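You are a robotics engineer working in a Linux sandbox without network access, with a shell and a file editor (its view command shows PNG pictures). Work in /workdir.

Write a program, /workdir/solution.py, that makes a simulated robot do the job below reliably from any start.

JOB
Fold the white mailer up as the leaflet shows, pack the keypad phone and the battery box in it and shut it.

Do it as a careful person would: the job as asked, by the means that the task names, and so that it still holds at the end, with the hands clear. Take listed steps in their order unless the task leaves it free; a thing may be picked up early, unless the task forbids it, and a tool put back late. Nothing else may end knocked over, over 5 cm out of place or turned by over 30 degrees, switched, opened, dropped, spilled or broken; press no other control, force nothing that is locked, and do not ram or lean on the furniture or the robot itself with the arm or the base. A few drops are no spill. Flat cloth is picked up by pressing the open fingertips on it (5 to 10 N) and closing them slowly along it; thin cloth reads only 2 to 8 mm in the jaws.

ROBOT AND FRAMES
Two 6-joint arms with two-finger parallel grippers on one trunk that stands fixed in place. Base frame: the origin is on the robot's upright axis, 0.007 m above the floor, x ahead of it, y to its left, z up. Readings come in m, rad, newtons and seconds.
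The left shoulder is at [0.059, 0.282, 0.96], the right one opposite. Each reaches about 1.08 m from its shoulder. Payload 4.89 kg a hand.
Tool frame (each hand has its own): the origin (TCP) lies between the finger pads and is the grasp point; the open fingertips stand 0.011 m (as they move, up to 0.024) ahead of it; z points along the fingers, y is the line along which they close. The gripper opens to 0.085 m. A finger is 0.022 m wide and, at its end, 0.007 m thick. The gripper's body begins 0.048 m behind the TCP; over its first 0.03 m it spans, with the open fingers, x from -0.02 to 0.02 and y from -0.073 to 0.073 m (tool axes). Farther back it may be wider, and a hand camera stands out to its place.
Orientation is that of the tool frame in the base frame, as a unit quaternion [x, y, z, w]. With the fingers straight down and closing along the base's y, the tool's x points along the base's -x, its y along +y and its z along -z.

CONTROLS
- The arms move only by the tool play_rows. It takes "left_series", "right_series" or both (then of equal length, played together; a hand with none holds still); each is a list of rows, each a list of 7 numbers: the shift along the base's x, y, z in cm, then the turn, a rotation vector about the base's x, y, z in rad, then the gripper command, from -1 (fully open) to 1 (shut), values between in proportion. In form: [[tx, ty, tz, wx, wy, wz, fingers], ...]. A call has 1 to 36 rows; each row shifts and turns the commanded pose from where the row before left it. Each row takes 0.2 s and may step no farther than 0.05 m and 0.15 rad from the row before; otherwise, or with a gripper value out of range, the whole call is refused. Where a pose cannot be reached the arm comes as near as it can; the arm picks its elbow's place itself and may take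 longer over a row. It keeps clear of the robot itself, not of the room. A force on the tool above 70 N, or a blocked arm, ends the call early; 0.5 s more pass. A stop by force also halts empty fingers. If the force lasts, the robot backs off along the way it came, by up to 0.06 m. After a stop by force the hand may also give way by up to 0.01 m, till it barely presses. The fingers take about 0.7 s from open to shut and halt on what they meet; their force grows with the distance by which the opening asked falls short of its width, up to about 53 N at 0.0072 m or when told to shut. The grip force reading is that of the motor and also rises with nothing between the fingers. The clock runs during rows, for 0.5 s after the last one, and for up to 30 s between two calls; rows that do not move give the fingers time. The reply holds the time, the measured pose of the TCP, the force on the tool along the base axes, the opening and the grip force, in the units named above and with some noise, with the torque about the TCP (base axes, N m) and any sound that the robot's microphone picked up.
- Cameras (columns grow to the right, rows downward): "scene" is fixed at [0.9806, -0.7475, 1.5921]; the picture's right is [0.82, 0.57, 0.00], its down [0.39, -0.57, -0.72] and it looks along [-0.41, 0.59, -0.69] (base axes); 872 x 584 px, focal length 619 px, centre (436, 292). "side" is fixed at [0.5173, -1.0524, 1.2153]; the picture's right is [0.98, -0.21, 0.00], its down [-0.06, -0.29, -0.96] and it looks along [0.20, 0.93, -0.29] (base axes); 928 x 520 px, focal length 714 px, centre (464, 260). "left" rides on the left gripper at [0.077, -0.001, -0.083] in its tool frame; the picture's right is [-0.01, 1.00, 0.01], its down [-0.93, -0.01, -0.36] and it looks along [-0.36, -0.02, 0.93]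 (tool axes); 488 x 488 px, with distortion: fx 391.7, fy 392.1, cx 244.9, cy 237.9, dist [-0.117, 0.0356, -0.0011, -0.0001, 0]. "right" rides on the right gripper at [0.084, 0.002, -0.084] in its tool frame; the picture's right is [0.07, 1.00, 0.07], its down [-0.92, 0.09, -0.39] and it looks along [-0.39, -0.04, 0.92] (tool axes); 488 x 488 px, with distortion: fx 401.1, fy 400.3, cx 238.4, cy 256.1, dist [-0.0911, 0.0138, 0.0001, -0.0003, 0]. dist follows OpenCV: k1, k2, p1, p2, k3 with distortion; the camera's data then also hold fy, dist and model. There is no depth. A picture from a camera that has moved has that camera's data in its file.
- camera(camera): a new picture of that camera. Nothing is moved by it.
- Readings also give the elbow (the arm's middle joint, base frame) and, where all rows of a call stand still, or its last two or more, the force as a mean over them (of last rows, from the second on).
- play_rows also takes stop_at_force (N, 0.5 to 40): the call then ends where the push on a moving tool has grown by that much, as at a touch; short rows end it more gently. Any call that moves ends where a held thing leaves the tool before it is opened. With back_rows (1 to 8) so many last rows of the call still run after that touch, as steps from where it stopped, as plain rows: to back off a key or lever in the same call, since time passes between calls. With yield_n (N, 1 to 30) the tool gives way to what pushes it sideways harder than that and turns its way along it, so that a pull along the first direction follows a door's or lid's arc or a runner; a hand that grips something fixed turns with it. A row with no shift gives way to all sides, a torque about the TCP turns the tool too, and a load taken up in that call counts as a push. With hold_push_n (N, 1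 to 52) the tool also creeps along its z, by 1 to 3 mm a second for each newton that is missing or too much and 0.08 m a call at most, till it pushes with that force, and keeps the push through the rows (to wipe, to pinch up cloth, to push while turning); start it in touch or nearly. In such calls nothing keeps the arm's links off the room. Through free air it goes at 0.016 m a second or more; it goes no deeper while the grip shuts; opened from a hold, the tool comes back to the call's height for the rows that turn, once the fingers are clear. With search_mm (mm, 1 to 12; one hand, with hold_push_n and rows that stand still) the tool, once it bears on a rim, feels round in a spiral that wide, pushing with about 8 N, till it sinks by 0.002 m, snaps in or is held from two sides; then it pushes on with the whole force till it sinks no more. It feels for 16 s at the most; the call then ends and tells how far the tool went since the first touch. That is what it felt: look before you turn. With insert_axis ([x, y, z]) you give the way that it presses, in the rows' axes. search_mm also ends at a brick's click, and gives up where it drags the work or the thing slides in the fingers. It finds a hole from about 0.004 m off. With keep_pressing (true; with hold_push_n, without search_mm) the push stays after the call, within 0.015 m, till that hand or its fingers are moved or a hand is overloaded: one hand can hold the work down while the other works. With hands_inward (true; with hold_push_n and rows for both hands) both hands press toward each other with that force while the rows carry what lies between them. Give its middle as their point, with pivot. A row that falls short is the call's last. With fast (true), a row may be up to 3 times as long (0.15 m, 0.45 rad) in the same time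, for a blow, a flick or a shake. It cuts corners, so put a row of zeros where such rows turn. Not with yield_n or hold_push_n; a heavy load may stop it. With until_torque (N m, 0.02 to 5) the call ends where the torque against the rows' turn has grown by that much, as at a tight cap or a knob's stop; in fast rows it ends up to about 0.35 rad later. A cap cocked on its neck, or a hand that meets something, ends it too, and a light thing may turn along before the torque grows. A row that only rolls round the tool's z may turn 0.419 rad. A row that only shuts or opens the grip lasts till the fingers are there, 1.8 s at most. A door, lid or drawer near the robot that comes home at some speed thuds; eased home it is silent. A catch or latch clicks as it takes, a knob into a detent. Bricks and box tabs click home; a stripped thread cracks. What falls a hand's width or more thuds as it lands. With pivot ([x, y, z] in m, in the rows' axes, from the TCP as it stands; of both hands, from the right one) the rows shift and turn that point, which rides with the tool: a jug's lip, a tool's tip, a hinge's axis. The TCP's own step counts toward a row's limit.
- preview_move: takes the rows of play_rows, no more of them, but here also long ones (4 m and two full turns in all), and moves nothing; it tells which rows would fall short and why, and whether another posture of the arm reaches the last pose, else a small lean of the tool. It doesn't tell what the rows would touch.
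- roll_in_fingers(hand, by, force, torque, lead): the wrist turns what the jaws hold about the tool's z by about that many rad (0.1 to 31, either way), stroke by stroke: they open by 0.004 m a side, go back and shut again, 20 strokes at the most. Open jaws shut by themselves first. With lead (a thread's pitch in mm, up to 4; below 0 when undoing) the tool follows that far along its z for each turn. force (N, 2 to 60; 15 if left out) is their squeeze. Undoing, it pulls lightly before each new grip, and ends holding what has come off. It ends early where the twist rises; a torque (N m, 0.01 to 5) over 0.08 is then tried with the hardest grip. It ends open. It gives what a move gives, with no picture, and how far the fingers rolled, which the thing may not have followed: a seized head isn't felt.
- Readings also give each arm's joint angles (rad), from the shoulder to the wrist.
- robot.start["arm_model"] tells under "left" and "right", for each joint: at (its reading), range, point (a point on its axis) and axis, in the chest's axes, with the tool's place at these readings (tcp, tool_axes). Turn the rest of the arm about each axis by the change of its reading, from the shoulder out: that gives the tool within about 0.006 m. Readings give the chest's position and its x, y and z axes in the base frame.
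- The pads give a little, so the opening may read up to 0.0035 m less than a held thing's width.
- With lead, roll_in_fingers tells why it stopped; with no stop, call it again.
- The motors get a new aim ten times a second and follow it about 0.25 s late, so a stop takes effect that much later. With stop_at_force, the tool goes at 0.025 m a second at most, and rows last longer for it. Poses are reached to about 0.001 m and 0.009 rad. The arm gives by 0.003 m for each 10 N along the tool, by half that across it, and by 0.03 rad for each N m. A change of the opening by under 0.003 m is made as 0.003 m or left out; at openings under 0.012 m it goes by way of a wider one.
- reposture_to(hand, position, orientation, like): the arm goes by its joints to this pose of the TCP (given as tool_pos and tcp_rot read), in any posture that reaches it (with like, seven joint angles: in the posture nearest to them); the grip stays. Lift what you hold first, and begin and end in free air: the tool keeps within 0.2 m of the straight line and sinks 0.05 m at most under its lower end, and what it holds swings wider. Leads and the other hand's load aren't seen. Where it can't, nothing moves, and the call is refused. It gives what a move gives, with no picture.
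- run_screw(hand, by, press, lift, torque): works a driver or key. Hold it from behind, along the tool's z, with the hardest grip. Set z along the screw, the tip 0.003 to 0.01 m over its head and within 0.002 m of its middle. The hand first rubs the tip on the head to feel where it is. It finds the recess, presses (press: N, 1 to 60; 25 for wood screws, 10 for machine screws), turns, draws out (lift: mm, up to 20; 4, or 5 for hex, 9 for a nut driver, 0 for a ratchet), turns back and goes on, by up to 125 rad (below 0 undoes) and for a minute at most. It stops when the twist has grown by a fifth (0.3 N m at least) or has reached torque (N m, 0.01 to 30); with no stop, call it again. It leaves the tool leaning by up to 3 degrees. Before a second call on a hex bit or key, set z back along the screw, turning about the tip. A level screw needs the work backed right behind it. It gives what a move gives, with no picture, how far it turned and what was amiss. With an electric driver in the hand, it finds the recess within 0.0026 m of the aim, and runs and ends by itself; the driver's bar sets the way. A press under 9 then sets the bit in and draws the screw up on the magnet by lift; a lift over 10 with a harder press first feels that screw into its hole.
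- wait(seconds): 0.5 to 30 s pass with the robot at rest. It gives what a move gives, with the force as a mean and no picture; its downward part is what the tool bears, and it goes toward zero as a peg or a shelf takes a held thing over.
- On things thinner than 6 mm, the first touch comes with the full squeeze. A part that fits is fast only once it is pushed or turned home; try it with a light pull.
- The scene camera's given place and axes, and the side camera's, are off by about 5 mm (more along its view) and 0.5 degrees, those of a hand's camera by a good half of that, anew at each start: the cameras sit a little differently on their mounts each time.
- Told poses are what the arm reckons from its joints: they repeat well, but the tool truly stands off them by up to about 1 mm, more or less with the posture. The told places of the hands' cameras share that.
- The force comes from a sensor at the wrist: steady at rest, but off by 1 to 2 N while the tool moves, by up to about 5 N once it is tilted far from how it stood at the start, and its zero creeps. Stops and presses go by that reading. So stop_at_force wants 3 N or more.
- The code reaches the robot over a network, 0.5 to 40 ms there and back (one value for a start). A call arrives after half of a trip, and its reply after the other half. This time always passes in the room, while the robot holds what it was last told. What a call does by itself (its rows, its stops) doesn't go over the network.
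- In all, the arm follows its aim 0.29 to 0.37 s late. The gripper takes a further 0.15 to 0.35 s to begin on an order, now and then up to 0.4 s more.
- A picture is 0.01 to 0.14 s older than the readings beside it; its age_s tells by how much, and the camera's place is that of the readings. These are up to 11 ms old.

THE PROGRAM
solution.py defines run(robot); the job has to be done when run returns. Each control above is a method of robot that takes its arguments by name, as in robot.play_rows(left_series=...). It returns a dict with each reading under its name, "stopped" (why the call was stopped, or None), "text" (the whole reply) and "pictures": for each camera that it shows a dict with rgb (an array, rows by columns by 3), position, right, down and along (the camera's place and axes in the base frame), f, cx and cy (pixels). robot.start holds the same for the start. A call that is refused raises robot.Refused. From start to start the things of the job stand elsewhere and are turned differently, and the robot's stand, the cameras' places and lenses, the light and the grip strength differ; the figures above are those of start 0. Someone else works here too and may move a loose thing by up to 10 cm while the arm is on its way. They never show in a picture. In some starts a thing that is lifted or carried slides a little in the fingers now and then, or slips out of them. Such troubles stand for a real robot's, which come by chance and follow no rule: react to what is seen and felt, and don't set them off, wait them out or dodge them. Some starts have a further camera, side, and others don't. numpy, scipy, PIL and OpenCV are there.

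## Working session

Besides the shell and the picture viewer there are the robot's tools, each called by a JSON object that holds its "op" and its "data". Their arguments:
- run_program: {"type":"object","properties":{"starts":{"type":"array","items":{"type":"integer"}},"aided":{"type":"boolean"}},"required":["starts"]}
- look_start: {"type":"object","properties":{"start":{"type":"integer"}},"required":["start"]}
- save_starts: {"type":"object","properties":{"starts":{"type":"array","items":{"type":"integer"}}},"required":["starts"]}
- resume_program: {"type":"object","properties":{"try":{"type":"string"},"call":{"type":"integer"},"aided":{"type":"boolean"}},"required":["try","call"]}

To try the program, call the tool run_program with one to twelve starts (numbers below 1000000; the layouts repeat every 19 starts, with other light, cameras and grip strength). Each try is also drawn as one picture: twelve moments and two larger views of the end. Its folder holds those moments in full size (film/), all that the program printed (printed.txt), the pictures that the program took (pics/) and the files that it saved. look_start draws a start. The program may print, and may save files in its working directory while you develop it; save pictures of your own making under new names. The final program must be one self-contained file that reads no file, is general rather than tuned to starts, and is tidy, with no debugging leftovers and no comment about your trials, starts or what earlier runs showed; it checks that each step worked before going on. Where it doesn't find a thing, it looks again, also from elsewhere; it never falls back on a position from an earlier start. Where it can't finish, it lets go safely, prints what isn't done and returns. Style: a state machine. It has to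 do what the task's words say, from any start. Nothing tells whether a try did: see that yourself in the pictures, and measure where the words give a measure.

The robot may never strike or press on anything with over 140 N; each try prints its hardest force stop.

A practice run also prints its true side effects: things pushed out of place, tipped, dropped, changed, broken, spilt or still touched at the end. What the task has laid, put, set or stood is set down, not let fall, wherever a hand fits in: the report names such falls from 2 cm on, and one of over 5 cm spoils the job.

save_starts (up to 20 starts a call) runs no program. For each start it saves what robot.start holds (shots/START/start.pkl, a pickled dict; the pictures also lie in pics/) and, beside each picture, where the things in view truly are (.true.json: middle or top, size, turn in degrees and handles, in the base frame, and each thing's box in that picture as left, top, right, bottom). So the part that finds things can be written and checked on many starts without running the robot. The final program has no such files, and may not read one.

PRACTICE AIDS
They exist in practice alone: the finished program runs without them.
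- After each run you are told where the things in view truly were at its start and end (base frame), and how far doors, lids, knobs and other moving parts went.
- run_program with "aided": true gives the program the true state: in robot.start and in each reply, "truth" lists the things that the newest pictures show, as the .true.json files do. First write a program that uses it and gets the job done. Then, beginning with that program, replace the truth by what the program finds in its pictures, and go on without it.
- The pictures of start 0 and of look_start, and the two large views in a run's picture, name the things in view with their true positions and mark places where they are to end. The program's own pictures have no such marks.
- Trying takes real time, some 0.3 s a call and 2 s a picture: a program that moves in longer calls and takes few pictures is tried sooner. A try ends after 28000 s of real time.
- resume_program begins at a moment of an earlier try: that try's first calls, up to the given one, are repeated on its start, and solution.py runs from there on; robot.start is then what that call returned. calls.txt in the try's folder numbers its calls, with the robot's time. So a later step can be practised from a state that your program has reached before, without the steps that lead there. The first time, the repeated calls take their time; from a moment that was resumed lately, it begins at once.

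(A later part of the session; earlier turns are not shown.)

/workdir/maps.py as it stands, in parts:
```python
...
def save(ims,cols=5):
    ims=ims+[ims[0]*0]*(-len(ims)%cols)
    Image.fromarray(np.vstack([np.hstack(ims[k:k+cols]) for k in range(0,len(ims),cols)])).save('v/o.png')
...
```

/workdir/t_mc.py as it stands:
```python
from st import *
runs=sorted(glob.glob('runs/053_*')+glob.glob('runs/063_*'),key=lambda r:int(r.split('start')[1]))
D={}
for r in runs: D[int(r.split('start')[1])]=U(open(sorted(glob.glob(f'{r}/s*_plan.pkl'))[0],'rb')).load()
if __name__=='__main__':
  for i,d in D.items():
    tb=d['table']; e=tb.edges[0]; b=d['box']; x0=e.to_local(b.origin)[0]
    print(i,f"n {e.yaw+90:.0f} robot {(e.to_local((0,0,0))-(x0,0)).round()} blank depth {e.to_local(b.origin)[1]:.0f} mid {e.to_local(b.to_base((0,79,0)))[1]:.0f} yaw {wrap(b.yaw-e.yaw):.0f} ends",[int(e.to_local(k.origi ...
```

```bash
cd /workdir && cat src/a_core.py src/b_model.py
```

```text
"""Fold a roll-end mailer, pack a phone and a battery box in it, and shut it.

Lengths are in millimetres and angles in degrees; only Rig speaks the robot's units.
"""
import contextlib
import itertools
from collections import Counter, namedtuple

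import cv2
import numpy as np
from scipy import ndimage, sparse
from scipy.spatial import cKDTree
from scipy.spatial.transform import Rotation

HANDS = ("left", "right")
OTHER = {"left": "right", "right": "left"}
HAND_OF_SIDE = {-1: "left", 1: "right"}
RIGHT, BACK, LEFT, FRONT = 0.0, 90.0, 180.0, -90.0


class Trouble(Exception):
    """A step cannot be carried out."""


def sin(a):
    return np.sin(np.radians(a))


def cos(a):
    return np.cos(np.radians(a))


def bearing(v):
    return np.degrees(np.arctan2(v[1], v[0]))


def unit(a):
    return np.array([cos(a), sin(a)])


def wrap(a, period=360.0):
    return (a + period / 2) % period - period / 2


def turn_z(a):
    return np.array([[cos(a), -sin(a), 0.0], [sin(a), cos(a), 0.0], [0.0, 0.0, 1.0]])


# ---------------------------------------------------------------- poses
# A pose is [x, y, z, heading, lean x, lean y, opening]: the point between the fingertips,
# the side on which the hand's camera stands, and the way the hand leans from upright.

class Frame:
    """A level frame on the table."""

    def __init__(self, x, y, z, yaw):
        self.origin = np.array([x, y, z], float)
        self.yaw = float(yaw)
        self.axes = turn_z(yaw)

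    def to_base(self, points):
        return np.asarray(points, float) @ self.axes.T + self.origin

    def to_local(self, points):
        """The level coordinates of points."""
        return (np.asarray(points, float)[..., :2] - self.origin[:2]) @ self.axes[:2, :2]

    def pose(self, tip, heading, lean=(0, 0), opening=0):
        return np.r_[self.to_base(tip), heading + self.yaw, self.axes[:2, :2] @ lean, opening]


def tip_ahead(opening):
    return np.interp(opening, [0, 20, 40, 60, 85], [24, 23.8, 22.3, 18.8, 11])


def tool_of(pose):
    """The TCP's place and the tool's rotation at a pose."""
    swing = Rotation.from_rotvec([-pose[5], pose[4], 0], degrees=True)
    rot = swing * Rotation.from_euler("xz", [180, pose[3]], degrees=True)
    return pose[:3] - rot.apply([0, 0, tip_ahead(pose[6])]), rot


def pose_of(tcp, rot, opening):
    up = rot.apply([0, 0, -1])
    lean = unit(bearing(up)) * np.degrees(np.arctan2(np.hypot(*up[:2]), up[2]))
    swing = Rotation.from_rotvec([-lean[1], lean[0], 0], degrees=True)
    heading = bearing((swing.inv() * rot).apply([1, 0, 0]))
    return np.r_[tcp - up * tip_ahead(opening), heading, lean, opening]


def shifted(pose, by=(0, 0, 0), back=0.0, z=None, opening=None):
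    """A pose moved in the base frame, drawn back along the fingers, or given a new height or opening."""
    pose = pose.copy()
    pose[:3] += np.asarray(by) + tool_of(pose)[1].apply([0, 0, -back])
    if z is not None:
        pose[2] = z
    if opening is not None:
        pose[6] = opening
    return pose


def sole(pose):
    """How far the lowest point of the fingertips lies below the point between them."""
    x, y, z = np.abs(tool_of(pose)[1].as_matrix()[2])
    return 8 * x + (pose[6] / 2 + 5) * y + 3 * (np.hypot(x, z) - z)


# ---------------------------------------------------------------- robot

class Rig:
    """Moves the hands through poses and takes pictures."""

    ROW_TIME, ROWS_PER_CALL, ROW_SHIFT, ROW_TURN = 0.2, 36, 48.0, 0.145

    def __init__(self, robot):
        self.robot = robot
        self.reading = robot.start
        self.aim = {}
        self.clicks = 0
        self.top_speed = 140.0
        self.cameras = {name: Camera() for name in robot.start["pictures"]}
        chest = np.array(robot.start["chest position"])
        self.arm_base = {hand: 1000 * (chest + robot.start["arm_model"][hand]["point"][0])[:2]
                         for hand in HANDS}
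        self.shoulder_height = 1000 * chest[2]
        for hand in HANDS:
            self.resync(hand, self.opening(hand))

    def take(self, reading):
        """Note a reply; once a hand has bumped into something, both go more slowly."""
        self.reading = reading
        self.clicks += reading["text"].count("click")
        if "passed its limit" in str(reading["stopped"]):
            self.top_speed = 70.0

    def opening(self, hand):
        return 1000 * self.reading[hand + "_width"]

    def squeeze(self, hand):
        """The grip's force; none where the fingers have reached the opening asked."""
        return self.reading[hand + "_grasp_force"] * (self.opening(hand) > self.aim[hand][6])

    def force(self, hand):
        return np.array(self.reading[hand + "_wrist_force"])

    def pose(self, hand, opening=None):
        """The measured pose of a hand."""
        return self.unwound(hand, pose_of(1000 * np.array(self.reading[hand + "_tool_pos"]),
                                          Rotation.from_quat(self.reading[hand + "_tcp_rot"]),
                                          self.opening(hand) if opening is None else opening))

    def resync(self, hand, opening):
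        self.aim[hand] = self.pose(hand, opening)

    def easy_heading(self, hand, point):
        """The heading that leaves the wrist in the middle of its range."""
        out = point[:2] - self.arm_base[hand]
        offset = np.degrees(np.arcsin(min(1.0, 133 / np.hypot(*out))))
        return bearing(out) + 180 + (offset if hand == "left" else -offset)

    def unwound(self, hand, pose):
        easy = self.easy_heading(hand, pose)
        return np.r_[pose[:3], easy + wrap(pose[3] - easy), pose[4:]]

    def stretch(self, hand, pose):
        """The share of its full length that the arm needs for a pose."""
        tcp, rot = tool_of(pose)
        up = rot.apply([0, 0, -1])
        wrist = tcp + 242 * up
        out = unit(self.easy_heading(hand, wrist) - 180)
        pitch = bearing([up[2], up[:2] @ out])
        return np.hypot((wrist[:2] - self.arm_base[hand]) @ out - 100 * cos(pitch),
                        wrist[2] - self.shoulder_height + 100 * sin(pitch)) / 817

    def within_reach(self, hand, pose):
        """The pose, leant toward the arm's base or away from it as far as is needed to reach it."""
        pose = pose.copy()
        for _ in range(90):
            stretch = self.stretch(hand, pose)
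            if 0.225 < stretch < 0.98:
                break
            pose[4:6] += 0.5 * np.sign(stretch - 0.5) * unit(self.easy_heading(hand, pose))
        return pose

    def track(self, hand, poses, speed):
        """One pose for each row of the way from the present aim through the given poses."""
        track = [self.aim[hand]]
        for goal in poses:
            start, goal = track[-1], self.unwound(hand, self.within_reach(hand, goal))
            count = max(1, int(np.ceil(np.linalg.norm(goal[:3] - start[:3]) / (speed * self.ROW_TIME))))
            while True:
                leg = np.linspace(start, goal, count + 1)
                rows = np.array(self.rows(leg))
                excess = max(10 * np.linalg.norm(rows[:, :3], axis=1).max() / self.ROW_SHIFT,
                             np.linalg.norm(rows[:, 3:6], axis=1).max() / self.ROW_TURN)
                if excess <= 1:
                    break
                count = int(np.ceil(count * excess))
            track += list(leg[1:])
        return track

    @staticmethod
    def rows(track):
        tools = [tool_of(pose) for pose in track]
        return [np.r_[(p1 - p0) / 10, (r1 * r0.inv()).as_rotvec(), np.clip(1 - pose[6] / 42.5, -1, 1)].tolist()
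                for (p0, r0), (p1, r1), pose in zip(tools, tools[1:], track[1:])]

    @staticmethod
    def nearest_on(track, pose):
        fine = np.vstack([np.linspace(a, b, 30) for a, b in zip(track, track[1:])])
        return fine[np.linalg.norm(fine[:, :6] - pose[:6], axis=1).argmin()]

    def trim(self, hand):
        """In free air, let the reckoned aim drift toward where the hand is measured to be."""
        self.aim[hand] = 0.85 * self.aim[hand] + 0.15 * self.pose(hand, self.aim[hand][6])

    def move(self, hand, *poses, **options):
        return self.move_hands({hand: poses}, **options)

    def move_hands(self, ways, speed=np.inf, still=0, **options):
        """Play the hands' ways together; True if they were followed to the end."""
        tracks = {hand: self.track(hand, poses, min(speed, self.top_speed)) for hand, poses in ways.items()}
        length = max(map(len, tracks.values())) + still
        for track in tracks.values():
            track += [track[-1]] * (length - len(track))
        for first in range(0, length - 1, self.ROWS_PER_CALL):
            parts = {hand: track[first:first + self.ROWS_PER_CALL + 1] for hand, track in tracks.items()}
            series = {hand + "_series": self.rows(part) for hand, part in parts.items()}
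            self.take(self.robot.play_rows(**series, **options))
            cut_short = self.reading["stopped"] or "out of reach" in self.reading["text"]
            for hand, part in parts.items():
                self.aim[hand] = part[-1]
                if "on the row's line" in self.reading["text"]:
                    self.aim[hand] = self.nearest_on(part, self.pose(hand, part[-1][6]))
                elif cut_short:
                    self.resync(hand, part[-1][6])
            if cut_short:
                for hand in set(HANDS) - set(ways):
                    if self.reading["stopped"]:
                        self.resync(hand, self.aim[hand][6])
                return False
        return True

    def wait(self, seconds):
        self.take(self.robot.wait(seconds=seconds))

    def look(self, camera):
        return View(self.cameras[camera], self.robot.camera(camera=camera)["pictures"][camera])


# ---------------------------------------------------------------- the mailer
# Its frame: the origin under the middle of the floor panel, y toward the lid, z up.

CARD = 3.0
WALL_Y, WALL_H, EAR_X, EAR_L = 54.0, 59.0, 90.0, 50.0
SIDE_X, TOP_W, INNER_H = 93.3, 6.7, 57.5
LID_L, WING_X, WING_L, FLAP_L = 104.6, 82.0, 50.5, 53.4
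SIDE_END = SIDE_X + WALL_H + TOP_W + INNER_H
FLAP_END = WALL_Y + WALL_H + LID_L + FLAP_L
RIM_Z = WALL_H + CARD / 2


class Panel:
    """A panel of the flat blank: where it hinges on its parent, and its runs of cut edge.

    Its rim is sampled all round; between the runs lie creases and slits.
    """

    def __init__(self, parent, hinge, cuts):
        self.parent = parent
        self.hinge = np.r_[hinge, CARD / 2]
        self.axis = np.r_[unit(bearing(hinge) - 90), 0]
        outline = np.vstack(cuts).astype(float)
        sense = np.sign(cv2.contourArea(outline.astype(np.float32), True))
        is_cut = [k + 1 < len(run) for run in cuts for k in range(len(run))]
        samples = []
        for a, b, cut in zip(outline, np.roll(outline, -1, 0), is_cut):
            count, way = int(round(np.hypot(*(b - a)) / (4 if cut else 8))), bearing(sense * (b - a))
            samples += [(a + (b - a) * (k + 0.5) / count + (not cut) * 0.8 * unit(way - 90), unit(way), cut)
                        for k in range(count)]
        self.points, self.tangents, self.cut = map(np.array, zip(*samples))
        self.corner = outline.min(0) - 2
        self.mask = np.zeros((np.ptp(outline, axis=0)[::-1] + 5).astype(int), np.uint8)
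        cv2.fillPoly(self.mask, [np.round(outline - self.corner).astype(np.int32)], 1)

    def covers(self, points):
        cells = np.clip(np.round(points - self.corner), 0, np.array(self.mask.shape[::-1]) - 1).astype(int)
        return self.mask[cells[:, 1], cells[:, 0]] > 0


def cut_blank():
    def mirrored(run, sx, sy=1):
        return [(sx * x, sy * y) for x, y in run]

    def both_halves(run):
        return run + mirrored(run, -1)[::-1]

    notch = [(11 * cos(a), 11 * sin(a) - 113) for a in (0, 25, 50, 77)]
    flap_corner = [(56 + 22 * cos(a), 249 + 22 * sin(a)) for a in (0, 22, 45, 68, 90)]
    wing = [(83, 116), (90, 117), (100, 122), (110, 129), (120, 140), (127, 151), (132.5, 160), (132.5, 194),
            (83, 212)]
    panels = {
        "floor": Panel(None, (0, WALL_Y), [[p] for p in both_halves([(SIDE_X, -WALL_Y), (SIDE_X, WALL_Y)])]),
        "front": Panel("floor", (0, -WALL_Y), [[(90, -54)], both_halves([(90, -113)] + notch), [(-90, -54)]]),
        "back": Panel("floor", (0, WALL_Y), [[p] for p in both_halves([(90, 54), (90, 113)])]),
        "lid": Panel("back", (0, 113), [[p] for p in both_halves([(82.5, 113), (82.5, 217.6)])]),
        "flap": Panel("lid", (0, 217.6), [both_halves([(78, 217.6)] + flap_corner)]),
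    }
    ear = [(90, 57), (136, 57), (140, 61), (140, 96), (115, 109.5), (90, 111.3)]
    for side in (-1, 1):
        for wall, sy in (("front", -1), ("back", 1)):
            run = mirrored(ear, side, sy)
            panels[wall + " ear", side] = Panel(wall, (side * EAR_X, 0), [run[:1], run[1:]])
        outer = [[(SIDE_X, -55.5)], [(140, -55.5), (152.3, -55.5)], [(152.3, 55.5), (140, 55.5)], [(SIDE_X, 55.5)]]
        top = [[(152.3, -51.5), (159, -51.5)], [(159, 51.5), (152.3, 51.5)]]
        inner = [[(159, -51.5), (SIDE_END, -48.7), (SIDE_END, -41)], [(SIDE_END, -16), (SIDE_END, 16)],
                 [(SIDE_END, 41), (SIDE_END, 48.7), (159, 51.5)]]
        panels["outer", side] = Panel("floor", (side * SIDE_X, 0), [mirrored(r, side) for r in outer])
        panels["top", side] = Panel(("outer", side), (side * 152.3, 0), [mirrored(r, side) for r in top])
        panels["inner", side] = Panel(("top", side), (side * 159, 0), [mirrored(r, side) for r in inner])
        panels["wing", side] = Panel("lid", (side * WING_X, 0), [mirrored(wing, side)])
    return panels


PANELS = cut_blank()
RIM_PANELS = [name for name, panel in PANELS.items() for _ in panel.points]
RIM_IS_CUT = np.concatenate([panel.cut for panel in PANELS.values()])
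OUTLINE = np.vstack([panel.points for panel in PANELS.values()])[RIM_IS_CUT]
OUTLINE_NORMALS = np.vstack([panel.tangents for panel in PANELS.values()])[RIM_IS_CUT] @ [[0, -1], [1, 0]]


def folded(name, angle):
    """The angles of a fold and of those that go with it: a side wall's three creases bend together."""
    if name[0] != "outer":
        return {name: angle}
    return {name: angle, **{(panel, name[1]): np.interp(angle, [0, 52, 80], [0, sprung, 90])
                            for panel, sprung in (("top", 33), ("inner", 70))}}


def fold_panels(frame, folds):
    """For each panel, the rotation and shift that take its flat coordinates to the base frame."""
    placed = {None: (frame.axes, frame.origin)}
    for name, panel in PANELS.items():
        rot, shift = placed[panel.parent]
        bend = cv2.Rodrigues(panel.axis * np.radians(folds.get(name, 0.0)))[0]
        placed[name] = rot @ bend, shift + rot @ (panel.hinge - bend @ panel.hinge)
    return placed


def rim_seen_from(eye, frame, folds):
    """Points on the rims of the faces turned to the eye, and tangents that keep the card on their left."""
    placed = fold_panels(frame, folds)
    points, tangents = [], []
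    for name, panel in PANELS.items():
        rot, shift = placed[name]
        inside = (eye - shift) @ rot[:, 2] > CARD / 2
        points.append(panel.points @ rot[:, :2].T + shift + inside * CARD * rot[:, 2])
        tangents.append(panel.tangents @ rot[:, :2].T * (1 if inside else -1))
    return np.vstack(points), np.vstack(tangents)


def in_sight(eye, frame, folds, doubtful=()):
    """Which rim points show: those that no panel hides and, unless they are cut edge, no panel backs.

    Panels that hang on a doubtful fold are left out.
    """
    def sure(name):
        return name is None or name not in doubtful and sure(PANELS[name].parent)

    points, tangents = rim_seen_from(eye, frame, folds)
    outward = np.cross(points - eye, tangents)
    probes = points + ~RIM_IS_CUT[:, None] * 5 * outward / np.linalg.norm(outward, axis=1, keepdims=True)
    sure_panels = set(filter(sure, PANELS))
    clear = np.array([name in sure_panels for name in RIM_PANELS])
    for name, (rot, shift) in fold_panels(frame, folds).items():
        if name in sure_panels:
            local, local_eye = (probes - shift) @ rot, (eye - shift) @ rot
            share = (CARD / 2 - local[:, 2]) / (local_eye[2] - local[:, 2] + 1e-9)
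            hits = local + share[:, None] * (local_eye - local)
            clear &= ~(((share > 0) | ~RIM_IS_CUT) & (share < 1) & PANELS[name].covers(hits[:, :2]))
    return clear
```

```bash
cd /workdir && cat src/c_vision.py && cat src/z_dev.py && cat build.py
```

```text
# ---------------------------------------------------------------- pictures

EDGE_SECTOR = 15


def tint(colours):
    """Hue-like coordinates that change little with the light."""
    logs = np.log(colours + 8)
    return np.stack([logs[..., 0] - logs[..., 1], logs[..., 1] - logs[..., 2]], -1)


class Camera:
    """What is learnt of a camera: how it sits off its told place, and the colours it gives to table and card."""

    def __init__(self):
        self.mount = np.zeros(6)
        self.top = self.card = None

    def is_bare(self, colours):
        """Which colours are those of the table's top."""
        apart = np.linalg.norm(tint(self.card) - tint(self.top))
        like = np.linalg.norm(tint(colours) - tint(self.top), axis=-1) < 0.42 * apart
        return like & (colours[..., 0] > 0.35 * self.top[0])


class View:
    """A picture with its camera."""

    def __init__(self, camera, picture):
        self.camera = camera
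        self.told_eye = 1000 * np.array(picture["position"], float)
        told_axes = np.array([picture[key] for key in ("right", "down", "along")]).T
        self.told_axes = Rotation.from_matrix(told_axes).as_matrix()
        self.focal = np.array([picture["f"], picture.get("fy", picture["f"])])
        self.centre = np.array([picture["cx"], picture["cy"]]) - 0.5
        self.distortion = picture.get("dist", np.zeros(5))
        self.rgb = np.asarray(picture["rgb"], np.float32)
        self.smooth = cv2.GaussianBlur(self.rgb, (0, 0), 0.7)

    @property
    def eye(self):
        return self.told_eye + self.told_axes @ self.camera.mount[:3]

    def project(self, points):
        local = (points - self.eye) @ self.told_axes @ cv2.Rodrigues(np.radians(self.camera.mount[3:]))[0]
        x, y = np.moveaxis(np.clip(local[..., :2] / np.maximum(local[..., 2:], 1.0), -4, 4), -1, 0)
        k1, k2, p1, p2, k3 = self.distortion
        r2 = np.minimum(x * x + y * y, 1.5)
        gain = 1 + r2 * (k1 + r2 * (k2 + r2 * k3))
        bent = [x * gain + 2 * p1 * x * y + p2 * (r2 + 2 * x * x), y * gain + p1 * (r2 + 2 * y * y) + 2 * p2 * x * y]
        return np.stack(bent, -1) * self.focal + self.centre

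    def scale(self, point):
        """Pixels to the millimetre at a point."""
        return self.focal[0] / np.linalg.norm(point - self.eye)

    def shows(self, pixels, margin=1):
        return np.all((pixels > margin) & (pixels < np.array(self.rgb.shape[1::-1]) - 1 - margin), -1)

    def colours(self, pixels):
        return cv2.remap(self.smooth, pixels.astype(np.float32), None, cv2.INTER_LINEAR,
                         borderMode=cv2.BORDER_REPLICATE)

    def learn_colours(self, blank):
        """Take the colours of table and card from either side of the flat blank's outline."""
        for key, offset in (("top", 14), ("card", -10)):
            pixels = self.project(blank.to_base(np.c_[OUTLINE + offset * OUTLINE_NORMALS, np.zeros(len(OUTLINE))]))
            setattr(self.camera, key, np.median(self.colours(pixels[None, self.shows(pixels)])[0], 0))

    def edge_votes(self, point, tolerance):
        """For each direction and pixel: how much the picture speaks for or against a rim of the card there.

        The tolerance is a length at the given point. Card is the brighter side of a rim, unless more card lies behind
        it. Bare table speaks strongly against a rim, and where the black hands hide the work there is no vote.
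        """
        def grown(mask, size):
            return cv2.dilate(np.float32(mask), np.ones((size, size)))

        size = 2 * int(round(tolerance * self.scale(point) - 0.5)) + 1
        palest, brightest = (extreme(self.smooth / self.camera.card, 2) for extreme in (np.min, np.max))
        white = np.percentile(palest, 97)
        bare = self.camera.is_bare(self.smooth)
        seen = 1 - grown(1 - grown(bare | (brightest > 0.27 * white), 5), 11)
        down, right = np.gradient(cv2.GaussianBlur(np.log(self.smooth[..., 2] + 30), (0, 0), 0.7))
        strength = np.clip(np.hypot(right, down) / 0.025 - 0.6, 0, 1) * seen
        strength *= grown((palest > 0.35 * white) & (palest > 0.7 * brightest) & ~bare, 5)
        rising = np.array([strength * (np.abs(wrap(bearing((right, down)) - direction)) < 24)
                           for direction in range(0, 360, EDGE_SECTOR)])
        amid_table = 1 - grown(~bare, size + 2 * int(self.scale(point)) + 4)
        falling = 0.8 * np.roll(rising, len(rising) // 2, 0) * (1 - grown(amid_table, size + 12))
        return (np.array([grown(layer, size) for layer in np.maximum(rising, falling)]) - 0.3 - amid_table) * seen


class Chart:
    """A level grid over the work area; rows run along y and columns along x."""

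    def __init__(self, low, high, z, cell):
        self.low, self.z, self.cell = np.array(low, float), z, cell
        self.size = ((high - self.low) // cell).astype(int)

    @property
    def points(self):
        x, y = np.meshgrid(*(low + self.cell * np.arange(size) for low, size in zip(self.low, self.size)))
        return np.stack([x, y, np.full(x.shape, self.z)], -1)

    def draw(self, view):
        """The view's colours on the grid, and where it has any."""
        pixels = view.project(self.points)
        return view.colours(pixels), view.shows(pixels)

    def cells(self, points):
        """Row and column indices of points."""
        cells = np.round((np.asarray(points)[..., :2] - self.low) / self.cell)
        cells = np.clip(cells, 0, self.size - 1).astype(int)
        return cells[..., 1], cells[..., 0]


WORK_AREA = (80, -1000), (1360, 1048)


def search_blank(view, z):
    """The place at height z where the picture's bright outline is most like the flat blank's."""
    chart = Chart(*WORK_AREA, z, 8)
    colours, seen = chart.draw(view)
    blue = cv2.GaussianBlur(np.log(colours[..., 2] + 30), (0, 0), 0.8)
    slope = np.stack(np.gradient(blue)[::-1]) * ndimage.binary_erosion(seen, iterations=2)
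    spectrum = np.fft.rfft2(slope / (np.hypot(*slope) + 0.04))
    best = -np.inf, None
    for yaw in range(0, 360, 4):
        turn = turn_z(yaw)[:2, :2]
        columns, rows = np.round(OUTLINE @ turn.T / chart.cell).astype(int).T
        stencil = np.zeros(slope.shape)
        for axis in (0, 1):
            np.add.at(stencil[axis], (rows, columns), -OUTLINE_NORMALS @ turn[axis])
        match = np.fft.irfft2((spectrum * np.conj(np.fft.rfft2(stencil))).sum(0), blue.shape) / len(OUTLINE)
        if match.max() > best[0]:
            best = match.max(), Frame(*chart.points[np.unravel_index(match.argmax(), match.shape)], yaw)
    return best


def rim_contrast(view, frame, folds, reach, doubtful):
    """For the rim points in sight: how sharply white gives way to brown or dark at each step across the rim."""
    points, tangents = rim_seen_from(view.eye, frame, folds)
    pixels = view.project(points)
    along = view.project(points + tangents) - pixels
    inward = np.c_[along[:, 1], -along[:, 0]] / (np.hypot(*along.T)[:, None] + 1e-9)
    index = np.flatnonzero(view.shows(pixels, 3) & in_sight(view.eye, frame, folds, doubtful))
    half = max(3, int(2 * reach * view.scale(frame.origin)))
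    steps = np.arange(-half - 2, half + 3) / 2
    contrast = np.zeros((0, len(steps) - 4))
    if len(index):
        colours = view.colours(pixels[index, None] + steps[:, None] * inward[index, None])
        outer, inner = colours[:, :-4] + 10, colours[:, 4:] + 10
        brighter = (inner[..., 2] - outer[..., 2]) / (colours[..., 2].max(1, keepdims=True) + 10)
        contrast = np.maximum(brighter, 0)
    return index, pixels[index], inward[index], steps[2:-2], contrast


def match_rim(view, frame, folds, reach, doubtful):
    """Where the picture shows each rim point's edge: indices, pixels, normals and the count in sight."""
    index, pixels, inward, steps, contrast = rim_contrast(view, frame, folds, reach, doubtful)
    rows = np.arange(len(index))
    peaks = (contrast[:, 1:-1] >= contrast[:, :-2]) & (contrast[:, 1:-1] > contrast[:, 2:])
    merit = peaks * np.minimum(contrast[:, 1:-1], 0.25) * (1 - 0.5 * (steps[1:-1] / steps[-1]) ** 2)
    at = merit.argmax(1) + 1
    before, peak, after = (contrast[rows, at + k] for k in (-1, 0, 1))
    offset = steps[at] + 0.25 * (after - before) / np.maximum(2 * peak - before - after, 1e-6)
    found = merit.max(1) > 0.07
    return index[found], (pixels + offset[:, None] * inward)[found], inward[found], len(index)


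MOUNT_DOUBT = np.array([4.0, 4.0, 4.0, 0.4, 0.4, 0.4])


def fit_mailer(views, frame, folds, free=(), reaches=(8, 4, 2, 2), height=False, cameras=(), doubtful=()):
    """Fit the mailer's place, the free folds and the given cameras' mounts to the rims in the views.

    Returns the frame, the folds and the share of the rim in sight that the pictures bear out.
    """
    mounts = [camera.mount for camera in cameras]

    def unpack(values):
        for k, mount in enumerate(mounts):
            mount[:] = values[4 + len(free) + 6 * k:][:6]
        return Frame(*values[:4]), {**folds, **dict(zip(free, values[4:]))}

    def misfit(values, matches):
        state = unpack(values)
        return np.concatenate([((view.project(rim_seen_from(view.eye, *state)[0][index]) - pixels) * inward).sum(1)
                               for view, (index, pixels, inward, _) in zip(views, matches)])

    values = np.r_[frame.origin, frame.yaw, [folds[name] for name in free], np.ravel(mounts)]
    prior = np.r_[values[:4 + len(free)], np.zeros(6 * len(mounts))]
    doubt = np.r_[20, 20, 30 if height else 1e-3, 10, [15] * len(free), np.tile(MOUNT_DOUBT, len(mounts))]
    for reach in reaches:
        matches = [match_rim(view, *unpack(values), reach, doubtful) for view in views]
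        errors = misfit(values, matches)
        slopes = np.stack([misfit(values + 0.01 * step, matches) - errors for step in np.eye(len(values))], 1) / 0.01
        change = np.zeros(len(values))
        for tolerance in np.geomspace(reach, 0.6, 8):
            weights = 0.5 / (1 + ((errors + slopes @ change) / tolerance) ** 2) ** 2
            change = -np.linalg.solve((slopes.T * weights) @ slopes + np.diag(doubt ** -2.0),
                                      (slopes.T * weights) @ errors + (values - prior) / doubt ** 2)
        values = values + change
    support = np.sum(np.abs(misfit(values, matches)) < 1.2) / max(60, sum(match[3] for match in matches))
    return *unpack(values), support


def find_blank(view, heights):
    """The flat blank's frame in one view, and the share of its rim that is borne out."""
    guess = max((search_blank(view, z) for z in heights), key=lambda found: found[0])[1]
    frame, _, support = fit_mailer([view], guess, {}, reaches=(16, 10, 6, 3, 3), height=True)
    return frame, support


def rim_vote(view, votes, points, tangents):
    """A view's vote on each rim point; the closer the view, the more it counts."""
    pixels = view.project(points)
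    along = np.moveaxis(view.project(points + tangents) - pixels, -1, 0)
    sectors = np.round((bearing(along) - 90) / EDGE_SECTOR).astype(int) % len(votes)
    shown = view.shows(pixels)
    columns, rows = np.moveaxis(np.round(pixels).astype(int), -1, 0) * shown
    weights = np.minimum(view.focal[0] / np.linalg.norm(points - view.eye, axis=-1), 1.2)
    return votes[sectors, rows, columns] * shown * weights


def poll(ballots, frame, folds, doubtful=()):
    """The sums of the votes for and against a state of the mailer, for each view with its edge votes."""
    sums = []
    for view, votes in ballots.items():
        used = in_sight(view.eye, frame, folds, doubtful)
        cast = rim_vote(view, votes, *(part[used] for part in rim_seen_from(view.eye, frame, folds)))
        sums.append((cast[cast > 0].sum(), cast[cast < 0].sum()))
    return np.array(sums)


def agreement(sums):
    """The share of the votes that are in favour, leaving out the worst view, which an arm may block."""
    ayes, noes = (sums.sum(0) - np.vstack([sums, (0, 0)])).T
    return np.max(ayes / np.maximum(ayes - noes, 80))


def scan_folds(ballots, frame, folds, free):
    """Try the free folds through their whole range, parents first, and keep the angles with most votes."""
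    folds = dict(folds)
    for k, name in enumerate(free):
        def merit(angle):
            votes = poll(ballots, frame, {**folds, **folded(name, angle)}, free[k + 1:])
            return votes.sum() - 0.05 * abs(angle - folds[name])

        ranges = {"back": (-4, 100, 1.5), "lid": (-40, 93, 1.5)}
        folds.update(folded(name, max(np.arange(*ranges.get(name, (-20, 115, 2.0))), key=merit)))
    return folds


def search_place(views, frame, folds, doubtful):
    """The place within a hand's length of the frame for which the sure panels get most votes."""
    steps = np.arange(-130, 131, 10)
    shifts = np.stack(np.meshgrid(steps, steps, 0), -1).reshape(-1, 1, 3)
    frames = [Frame(*frame.origin, frame.yaw + turn) for turn in range(-40, 41, 4)]
    total = np.zeros((len(frames), len(shifts)))
    for view in views:
        votes = view.edge_votes(frame.origin, 6)
        for tally, turned in zip(total, frames):
            used = np.flatnonzero(in_sight(view.eye, turned, folds, doubtful))[::2]
            points, tangents = rim_seen_from(view.eye, turned, folds)
            tally += rim_vote(view, votes, points[used] + shifts, tangents[used]).sum(1)
    turn, shift = np.unravel_index(total.argmax(), total.shape)
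    return Frame(*(frame.origin + shifts[shift, 0]), frames[turn].yaw)


def follow_mailer(views, frame, folds, free):
    """Find the mailer, where it was or nearby, and its free folds; also gives how well the pictures agree.

    If the floor is free, the blank may have tipped over onto its lid.
    """
    ballots = {view: view.edge_votes(frame.origin, 1.5) for view in views}
    free = [name for name in PANELS if name in free]
    scanned = [name for name in free if name != "floor"]

    def settle(place, angles):
        place = fit_mailer(views, place, angles, reaches=(10, 5, 2), doubtful=scanned)[0]
        place, angles, _ = fit_mailer(views, place, scan_folds(ballots, place, angles, scanned), free, reaches=(4, 2, 2))
        return place, angles, agreement(poll(ballots, place, angles))

    found = [settle(frame, folds)]
    if found[0][2] < 0.85:
        tipped = [{**folds, "floor": -tilt, "back": tilt} for tilt in (13, 27) if "floor" in free]
        found += [settle(search_place(views, frame, guess, scanned), guess) for guess in ({**folds, "floor": 0}, *tipped)]
    return max(found, key=lambda result: result[2])
import sys, pickle, time
np.set_printoptions(suppress=True, precision=1, linewidth=200)
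SHORT={'front wall':'F','back wall':'B','lid':'L','tuck flap':'T','left front ear':'lfe','right front ear':'rfe','left back ear':'lbe','right back ear':'rbe','left outer wall':'lo','right outer wall':'ro','left wall top':'lt','right wall top':'rt','left inner wall':'li','right inner wall':'ri','left lid wing':'lw','right lid wing':'rw'}
class Spy:
    def __init__(s,robot):
        s.r=robot; s.start=robot.start; s.Refused=robot.Refused; s.n=0; s.T={}; s.fresh={}; s.take(robot.start); s.frame=None; s.job=None; s.shown={}
    def take(s,r):
        s.fresh={t['name']:t for t in r.get('truth',[])}; s.T.update(s.fresh)
    def __getattr__(s,name):
        def call(**kw):
            r=getattr(s.r,name)(**kw); s.n+=1; s.take(r)
            if name=='camera' and getattr(s.job,'box',None):
                j=s.job; c=kw['camera']
                pickle.dump(dict(camera=c,picture=r['pictures'][c],mount=j.rig.cameras[c].mount.copy(),colours=(j.rig.cameras[c].top,j.rig.cameras[c].card),truth=dict(s.T),box=(*j.box.origin,j.box.yaw),folds=dict(j.folds),state=j.state,aim=dict(j.rig.aim)),open(f'v{s.n:03d}_{c}.pk','wb'))
            return r
        return call
    def true_frame(s,z=None):
        m=s.T['white mailer']; return Frame(*(1000*np.array(m['centre'][:2])),1000*m['foot_top_z'][0] if z is None else z,m['yaw'])
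    def angle(s,k): return s.T['white mailer '+[a for a,b in SHORT.items() if b==k][0]]['now']
    def log(s,rig,hands,tag):
        r=rig.reading; fr=getattr(s.job,'box',None) or s.frame or Frame(0,0,0,0); out=f"#{s.n} t{r['t']:.0f} {tag}"
        f3=lambda v,d=1:','.join(f'{x:.{d}f}' for x in v)
        for h in HANDS:
            F=rig.force(h)@fr.axes
            if h in hands:
                p=rig.pose(h,rig.aim[h][6]); out+=f" {h[0].upper()}({f3((p[:3]-fr.origin)@fr.axes,0)}) e({f3((p-rig.aim[h])[:3]@fr.axes,0)}) F({f3(F,0)})"+(f" w{rig.opening(h):.0f}" if rig.opening(h)>1 else '')+(f" [{rig.aim[h][6]:.1f}>{rig.opening(h):.1f}/{r[h+'_grasp_force']:.1f}]" if tag in('grip_gently','carry','set_down') else '')
            elif np.linalg.norm(F)>4: out+=f" {h[0]}F({f3(F,0)})"
        if 'white mailer' in s.fresh:
            m=s.T['white mailer']; b=f"box({f3((1000*np.array(m['centre'])-fr.origin)@fr.axes,0)} {wrap(m['yaw']-fr.yaw):.0f}/{m['tilt']})"
            if s.shown.get('box')!=b: out+=' '+b
            s.shown['box']=b
        for k,v in SHORT.items():
            t=s.fresh.get('white mailer '+k)
            if t and abs(t['now']-s.shown.get(v,0))>0.5: out+=f" {v}={t['now']:.0f}"; s.shown[v]=t['now']
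        t=s.T.get('leaflet')
        if t:
            lf=Frame(*(1000*np.array(t['centre'][:2])),1000*t['foot_top_z'][0],t['yaw']); k=f"LEAF({f3(lf.origin[:2],0)} {lf.yaw:.0f})"
            if s.shown.get('leaf')!=k: print('>',k,s.n)
            s.shown['leaf']=k; g=lf.to_base([(x,-96+193*u,265*u) for x in range(-210,211,15) for u in np.linspace(0,1,20)])
            for h in hands:
                p=rig.pose(h); R=tool_of(p)[1]
                d=min(np.linalg.norm(g-p[:3]-R.apply(q[:3]),axis=1).min()-q[3] for q in((0,0,0,12),(0,0,-85,60),(80,0,-125,28),(0,0,-150,45),(0,0,-210,42),(0,0,-266,55)))
                if d<110: out+=f' near{d:.0f}'
        extra=[('touch' if 'as much as was asked' in l else l[:160]) for l in r['text'].split('\n') if not l.startswith(('left_','right_','chest','t:','left joints allow','right joints allow','stops so far'))]
        print(out.replace('-0,','0,').replace('-0)','0)'),*extra)
def spy_on():
    move=Rig.move_hands; wait=Rig.wait
    def caller():
        f=sys._getframe(2)
        while f.f_code.co_name in('move','move_hands','go','go_both','both','press_on'): f=f.f_back
        return f.f_code.co_name
    def move_hands(rig,ways,**kw):
        ok=move(rig,ways,**kw)
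        if not globals().get('QUIET'): rig.robot.log(rig,ways,caller())
        return ok
    def wait2(rig,t):
        wait(rig,t); rig.robot.log(rig,(),'wait')
    Rig.move_hands=move_hands; Rig.wait=wait2
    obs=Bench.observe; note=Bench.note_items; fm=follow_mailer; ps=plan_slide; last={}
    def fm2(*a):
        t=time.process_time(); r=fm(*a); last.update(s=r[2],t=time.process_time()-t); return r
    def ps2(*a):
        r=ps(*a); g=r[1][-1][1][-1] if r[1] else a[0]
        print('> plan',a[0].origin,round(wrap(a[0].yaw)),r[0],[('d' if c is None else 'c')+str(len(fr)) for c,fr in r[1]],g.origin[:2].round(),round(wrap(g.yaw))); return r
    globals().update(follow_mailer=fm2,plan_slide=ps2)
    def obs2(job,*free):
        try: return obs(job,*free)
        finally:
            spy=job.rig.robot; out=f"> obs sup {last['s']:.2f} {last['t']:.1f}s"
            if 'white mailer' in spy.T:
                tf=spy.true_frame(); out+=f" err {tf.to_local(job.box.origin)} {wrap(job.box.yaw-tf.yaw):.1f}"
            for k in free:
                if k in job.folds:
                    t=spy.T.get('white mailer '+TN.get(k,''),{}).get('now'); out+=f" {SHORT.get(TN.get(k),k)}={job.folds[k]:.0f}"+('' if t is None else f"/{t:.0f}"+'!!'*bool(abs(t-job.folds[k])>8))
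                    if 'trust' in CONF and t is not None and abs(t-job.folds[k])>8: job.folds[k]=t
            print(out,*job.packed)
    def note2(job,views):
        r=note(job,views); out='  items'
        for n in r:
            it=job.items[n]; t=job.rig.robot.T.get({'phone':'keypad phone'}.get(n,n)); out+=f" {n[:5]} {it.frame.origin[:2].round()} {it.length:.0f}x{it.width:.0f}"
            if t: out+=f" err {it.frame.to_local(1000*np.array(t['centre'])).round()} {wrap(it.frame.yaw-t['yaw'],90):.0f}"
        print(out); return r
    oc=Bench.off_centre
    def oc2(job,hand,n):
        r=oc(job,hand,n); u=np.r_[unit(job.rig.aim[hand][3]),0]; t=job.rig.robot.T.get({'phone':'keypad phone'}.get(n,n))
        print(f'> off {n[:5]} {r@u:.0f}',f"true {(1000*np.array(t['centre'])-job.rig.aim[hand][:3])@u:.0f} tilt {t['tilt']}" if t else '',f'lean {job.rig.aim[hand][4:6]@u[:2]:.0f}'); return r
    Bench.off_centre=oc2; Bench.observe=obs2; Bench.note_items=note2
TN={'front':'front wall','back':'back wall','lid':'lid','flap':'tuck flap'}
for _s,_n in((-1,'left'),(1,'right')):
    for _k,_v in(('front ear','front ear'),('back ear','back ear'),('outer','outer wall'),('top','wall top'),('inner','inner wall'),('wing','lid wing')): TN[_k,_s]=_n+' '+_v
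def load_job(spy):
    if 'load' in CONF:
        import glob
        import os
        def get(x):
            t,n=x.split(':'); return Unpick(open(max(glob.glob(f'/workdir/runs/{t}/s{int(n):03d}_*.pkl'),key=os.path.getmtime),'rb')).load(),n
        d,n=min(map(get,CONF['load'].split(',')),key=lambda g:abs(g[0]['rig'].reading['t']-spy.start['t']))
        job=Job.__new__(Job); job.__dict__=d; job.rig.robot=spy; spy.n=int(CONF.get('n',n))
        if abs(job.rig.reading['t']-spy.start['t'])>3:
            job.rig.reading=spy.start
            for h in HANDS: job.rig.resync(h,job.rig.opening(h))
    else: job=Job(spy)
    spy.job=job; return job
class Pick(pickle.Pickler):
    def persistent_id(s,o): return o.__name__ if isinstance(o,type) and o.__name__ in('Rig','Frame','View','Chart','Table','Item','Stage','Camera') else None
class Unpick(pickle.Unpickler):
    def persistent_load(s,n): return globals()[n]
def save_job(spy,job):
    job.rig.robot=None
    with open(f's{spy.n:03d}_{job.state}.pkl','wb') as f: Pick(f).dump(job.__dict__)
    job.rig.robot=spy
def run(robot):
    sys.stdout=open('log.txt','w',buffering=1); t0=time.time(); print('begin',time.strftime('%X'))
    spy=Spy(robot); spy_on()
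    try:
        if 'exp' in CONF:
            exec(open('/workdir/'+CONF['exp']).read(),globals()); experiment(spy)
        else:
            job=load_job(spy)
            if 'state' in CONF: job.state=CONF['state']
            while job.state and job.state!=CONF.get('until'):
                print('==',job.state,spy.n); job.advance(); save_job(spy,job)
    except Exception:
        import traceback; print(' < '.join(f'{f.name}:{f.lineno}' for f in traceback.extract_tb(sys.exc_info()[2])[::-1]),repr(sys.exc_info()[1])[:300])
    print('real',round(time.time()-t0),time.strftime('%X'))
import sys,glob
parts=sorted(glob.glob('/workdir/src/[a-y]_*.py'))
code=''.join(open(p).read() for p in parts)
open('/workdir/lib.py','w').write(code)
if len(sys.argv)>1 and sys.argv[1]=='final':
    open('/workdir/solution.py','w').write(code)
elif len(sys.argv)>1:
    conf=dict(a.split('=',1) for a in sys.argv[2:])
    open('/workdir/solution.py','w').write(code+'\nCONF='+repr(conf)+'\n'+open('/workdir/src/z_dev.py').read())
```

```bash
cd /workdir && ls runs/070_start104 runs/070_start104/film && cat runs/070_start104/printed.txt && sed -n 168,200p runs/070_start104/calls.txt | cut -c1-220; head -5 mc.txt; cat t_mc2.py
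```

```text
runs/070_start104:
calls.txt
film
film.png
pics
printed.txt
solution.py

runs/070_start104/film:
00_0s.png
01_44s.png
02_78s.png
03_129s.png
04_192s.png
05_253s.png
06_371s.png
07_455s.png
08_545s.png
09_630s.png
10_710s.png
11_800s.png
roll_side: the inner wall did not come down
The mailer is folded, packed and shut.
168 384.4 s play_rows
169 387.9 s play_rows
170 387.9 s camera
171 387.9 s camera
172 388.0 s camera
173 388.0 s camera
174 394.3 s play_rows
175 397.5 s play_rows
176 399.9 s play_rows
177 403.3 s play_rows
178 405.1 s play_rows
179 408.2 s play_rows
180 409.4 s play_rows
181 411.0 s play_rows
182 416.2 s play_rows
183 418.5 s play_rows
184 420.9 s play_rows
185 422.6 s play_rows
186 424.0 s play_rows
187 425.4 s play_rows
188 426.7 s play_rows
189 429.9 s play_rows
190 432.0 s play_rows
191 434.1 s play_rows
192 437.7 s play_rows
193 440.0 s play_rows
194 443.4 s play_rows
195 445.3 s play_rows
196 448.1 s play_rows
197 449.1 s play_rows
198 450.8 s play_rows
199 452.0 s play_rows
200 455.3 s play_rows
0 8 0 ['c12', 'c14'] [599. -55.] -100 strain 33 room 19 item 30
1 18 0 ['c7', 'c16'] [612.  78.] -95 strain 2 room 22 item 43
2 6 0 ['c17'] [530. -12.] -107 strain 63 room 24 item 27
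3 11 1 ['c19'] [629.  98.] -101 strain 17 room 19 item 23
4 15 0 ['c5', 'c13'] [607. -21.] -93 strain 0 room 26 item 65
from t_mc import *
rng=np.random.default_rng(int(sys.argv[1])); out=[]
for k in range(int(sys.argv[2])):
    i=int(rng.choice(list(D))); d=D[i]; tb=d['table']; e=tb.edges[0]; z=d['box'].origin[2]; ab=d['rig'].arm_base
    xm=np.mean([e.to_local(q.origin)[0] for q in tb.edges[1:]])
    while True:
        yaw=rng.uniform(0,360); mid=e.to_base((xm+rng.uniform(-70,110),rng.uniform(100,275),0)); b=Frame(*(mid-turn_z(yaw)@(0,79,0))[:2],z,yaw)
        pts=covered(OUTLINE,[b])
        if tb.room_at(pts).min()>8: break
    items={}; s=rng.choice([-1,1])
    for n,sg in zip(d['items'],(s,-s)):
        while True:
            it=Item(Frame(*e.to_base((xm+sg*rng.uniform(230,400),rng.uniform(70,340),0))[:2],z,rng.uniform(0,180)),d['items'][n].length,d['items'][n].width)
            if it.distance(pts).min()>15 and tb.room_at(it.frame.origin)>50 and min(np.linalg.norm(it.frame.origin[:2]-v) for v in ab.values())<1000: break
        items[n]=it
    cl,legs=plan_slide(b,tb,items,list(items),ab); frames=[b]+[f for _,fr in legs for f in fr]; g=frames[-1]; P=Places(*g.origin[:2],g.yaw,tb,ab)
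    gap=min([it.distance(covered(OUTLINE,frames)).min() for n,it in items.items() if n not in cl],default=99)
    print(k,i,len(cl),[('d' if c is None else 'c')+str(len(fr)) for c,fr in legs],g.origin[:2].round(),round(wrap(g.yaw)),'strain',min(int(P.strain(s)) for s in(-1,1)),'room',int(tb.room_at(covered(OUTLINE,frames)).min()),'item',int(gap),flush=True)
```

```bash
cd /workdir && ls runs/070_start104/pics | grep png | tr '\n' ' '; python3 -c "
from PIL import Image
import glob
d='runs/070_start104/pics/'
fs=[d+x for x in ['175_left.png','176_right.png','202_left.png','203_right.png']]
im=Image.new('RGB',(976,976))
for k,f in enumerate(fs): im.paste(Image.open(f),((k%2)*488,(k//2)*488))
im.save('/tmp/a.png')
"; awk '{for(i=1;i<=NF;i++){if($i=="strain")s=$(i+1);if($i=="room")r=$(i+1);if($i=="item")t=$(i+1)}; if(s>80||r<5||t<10)print}' mc.txt
```

```text
000_left.png 000_right.png 000_scene.png 000_side.png 001_scene.png 002_side.png 006_left.png 010_right.png 012_scene.png 013_side.png 017_left.png 021_right.png 024_left.png 025_right.png 026_scene.png 027_side.png 036_left.png 037_right.png 038_scene.png 039_side.png 046_right.png 049_right.png 051_right.png 055_left.png 058_left.png 060_left.png 063_scene.png 064_side.png 066_left.png 067_right.png 068_scene.png 069_side.png 084_left.png 085_right.png 086_scene.png 087_side.png 102_left.png 103_scene.png 104_side.png 113_left.png 114_scene.png 115_side.png 132_left.png 133_right.png 134_scene.png 135_side.png 154_left.png 155_right.png 156_scene.png 157_side.png 175_left.png 176_right.png 177_scene.png 178_side.png 202_left.png 203_right.png 204_scene.png 205_side.png 236_left.png 237_right.png 238_scene.png 239_side.png 266_left.png 267_right.png 268_scene.png 269_side.png 271_left.png 274_left.png 277_left.png 296_right.png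 297_scene.png 298_side.png 300_left.png 306_left.png 307_right.png 308_scene.png 309_side.png 311_right.png 314_right.png 317_right.png 350_left.png 351_scene.png 352_side.png 354_right.png 360_left.png 361_right.png 362_scene.png 363_side.png 374_left.png 375_right.png 376_scene.png 377_side.png 388_left.png 389_right.png 390_scene.png 391_side.png 405_right.png 406_scene.png 407_side.png 428_left.png 429_right.png 430_scene.png 431_side.png 436_left.png 437_right.png 438_scene.png 439_side.png 6 16 0 ['d9', 'c5', 'd6', 'c13', 'c7'] [654. 189.] -105 strain 264 room 32 item 26
8 14 0 ['c15'] [576. -74.] -106 strain 138 room 24 item 87
9 4 0 ['c9'] [640. 163.] -107 strain 130 room 46 item 26
15 17 0 ['d2', 'c9'] [ 603. -133.] -81 strain 97 room 26 item 28
17 16 0 ['d2', 'c7'] [657. 185.] -105 strain 268 room 54 item 26
18 6 0 ['c14', 'c12'] [542.  -6.] -71 strain 114 room 27 item 26
20 3 1 ['d2', 'c30', 'c10', 'd10'] [512. -52.] -70 strain 1404 room 21 item 30
23 13 0 ['c6'] [576. -67.] -97 strain 110 room 25 item 33
37 16 0 ['c13'] [655. 193.] -106 strain 273 room 40 item 46
38 13 0 ['c18'] [ 612. -161.] -78 strain 153 room 23 item 17
43 16 0 ['c15', 'd4'] [635. 192.] -107 strain 225 room 15 item 84
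46 17 0 ['d3', 'c9'] [ 609. -140.] -84 strain 115 room 27 item 25
47 10 1 ['c26', 'd2', 'c14'] [624. 133.] -104 strain 86 room 72 item 18
49 16 0 ['d6', 'c12', 'c8'] [641. 199.] -108 strain 230 room 8 item 44
52 3 1 ['d14', 'c17', 'd10'] [540. -55.] -64 strain 1249 room 18 item 80
59 4 0 ['d6', 'c14', 'd2', 'c15'] [627. 163.] -106 strain 114 room 39 item 69
61 16 1 ['d10', 'c17'] [646. 201.] -108 strain 255 room 31 item 112
64 13 0 ['d2', 'c23'] [530. -25.] -102 strain 95 room 25 item 27
72 3 0 ['c5'] [ 488. -481.] -64 strain 1525 room 21 item 34
75 5 1 ['c27', 'd4'] [ 604. -142.] -70 strain 249 room 25 item 79
77 16 0 ['d5', 'c16', 'd5', 'c14'] [620. 210.] -107 strain 267 room 40 item 26
79 3 1 ['d15', 'c15', 'd8'] [502. -68.] -71 strain 1275 room 18 item 176
80 17 0 ['c12'] [ 618. -153.] -77 strain 106 room 20 item 47
81 4 0 ['c11'] [644. 151.] -104 strain 119 room 27 item 33
83 3 1 ['c28', 'd5'] [514. -65.] -67 strain 1139 room 15 item 70
92 17 0 ['d3', 'c21', 'c15'] [ 598. -122.] -84 strain 90 room 22 item 35
94 3 1 ['d9', 'c34', 'd4'] [510. -65.] -67 strain 1177 room 16 item 36
98 13 0 ['d3', 'c8'] [530. -24.] -108 strain 94 room 36 item 28
105 4 0 ['d6', 'c28', 'd4', 'c14'] [643. 153.] -105 strain 111 room 23 item 24
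106 5 1 ['d24', 'c3', 'c14', 'd7'] [ 591. -140.] -80 strain 214 room 21 item 24
107 8 0 ['c8'] [ 630. -153.] -79 strain 111 room 21 item 17
111 4 0 ['c11', 'c10'] [649. 154.] -107 strain 138 room 25 item 32
113 3 1 ['d3', 'c23', 'd6'] [523. -57.] -65 strain 1335 room 21 item 140
114 4 0 ['c5', 'c21', 'd3', 'c15'] [631. 163.] -107 strain 119 room 27 item 23
120 5 1 ['d3', 'c25', 'd4'] [ 608. -134.] -72 strain 188 room 20 item 47
123 4 0 ['d8', 'c6', 'd3', 'c15'] [629. 168.] -108 strain 137 room 46 item 28
127 16 0 ['d3', 'c10', 'c8'] [628. 203.] -107 strain 240 room 25 item 45
131 13 0 ['c18', 'c11'] [547. -48.] -104 strain 114 room 23 item 37
132 16 0 ['c5'] [611. 212.] -104 strain 366 room 77 item 21
137 16 0 ['d9', 'c4', 'd8', 'c24', 'd4'] [644. 187.] -107 strain 221 room 22 item 21
138 13 1 ['d2', 'c24'] [530. -21.] -101 strain 92 room 29 item 51
146 3 1 ['d3', 'c15', 'c28', 'd4'] [503. -67.] -68 strain 1304 room 19 item 62
148 6 0 ['c5', 'c16'] [525. -26.] -102 strain 121 room 24 item 21
```

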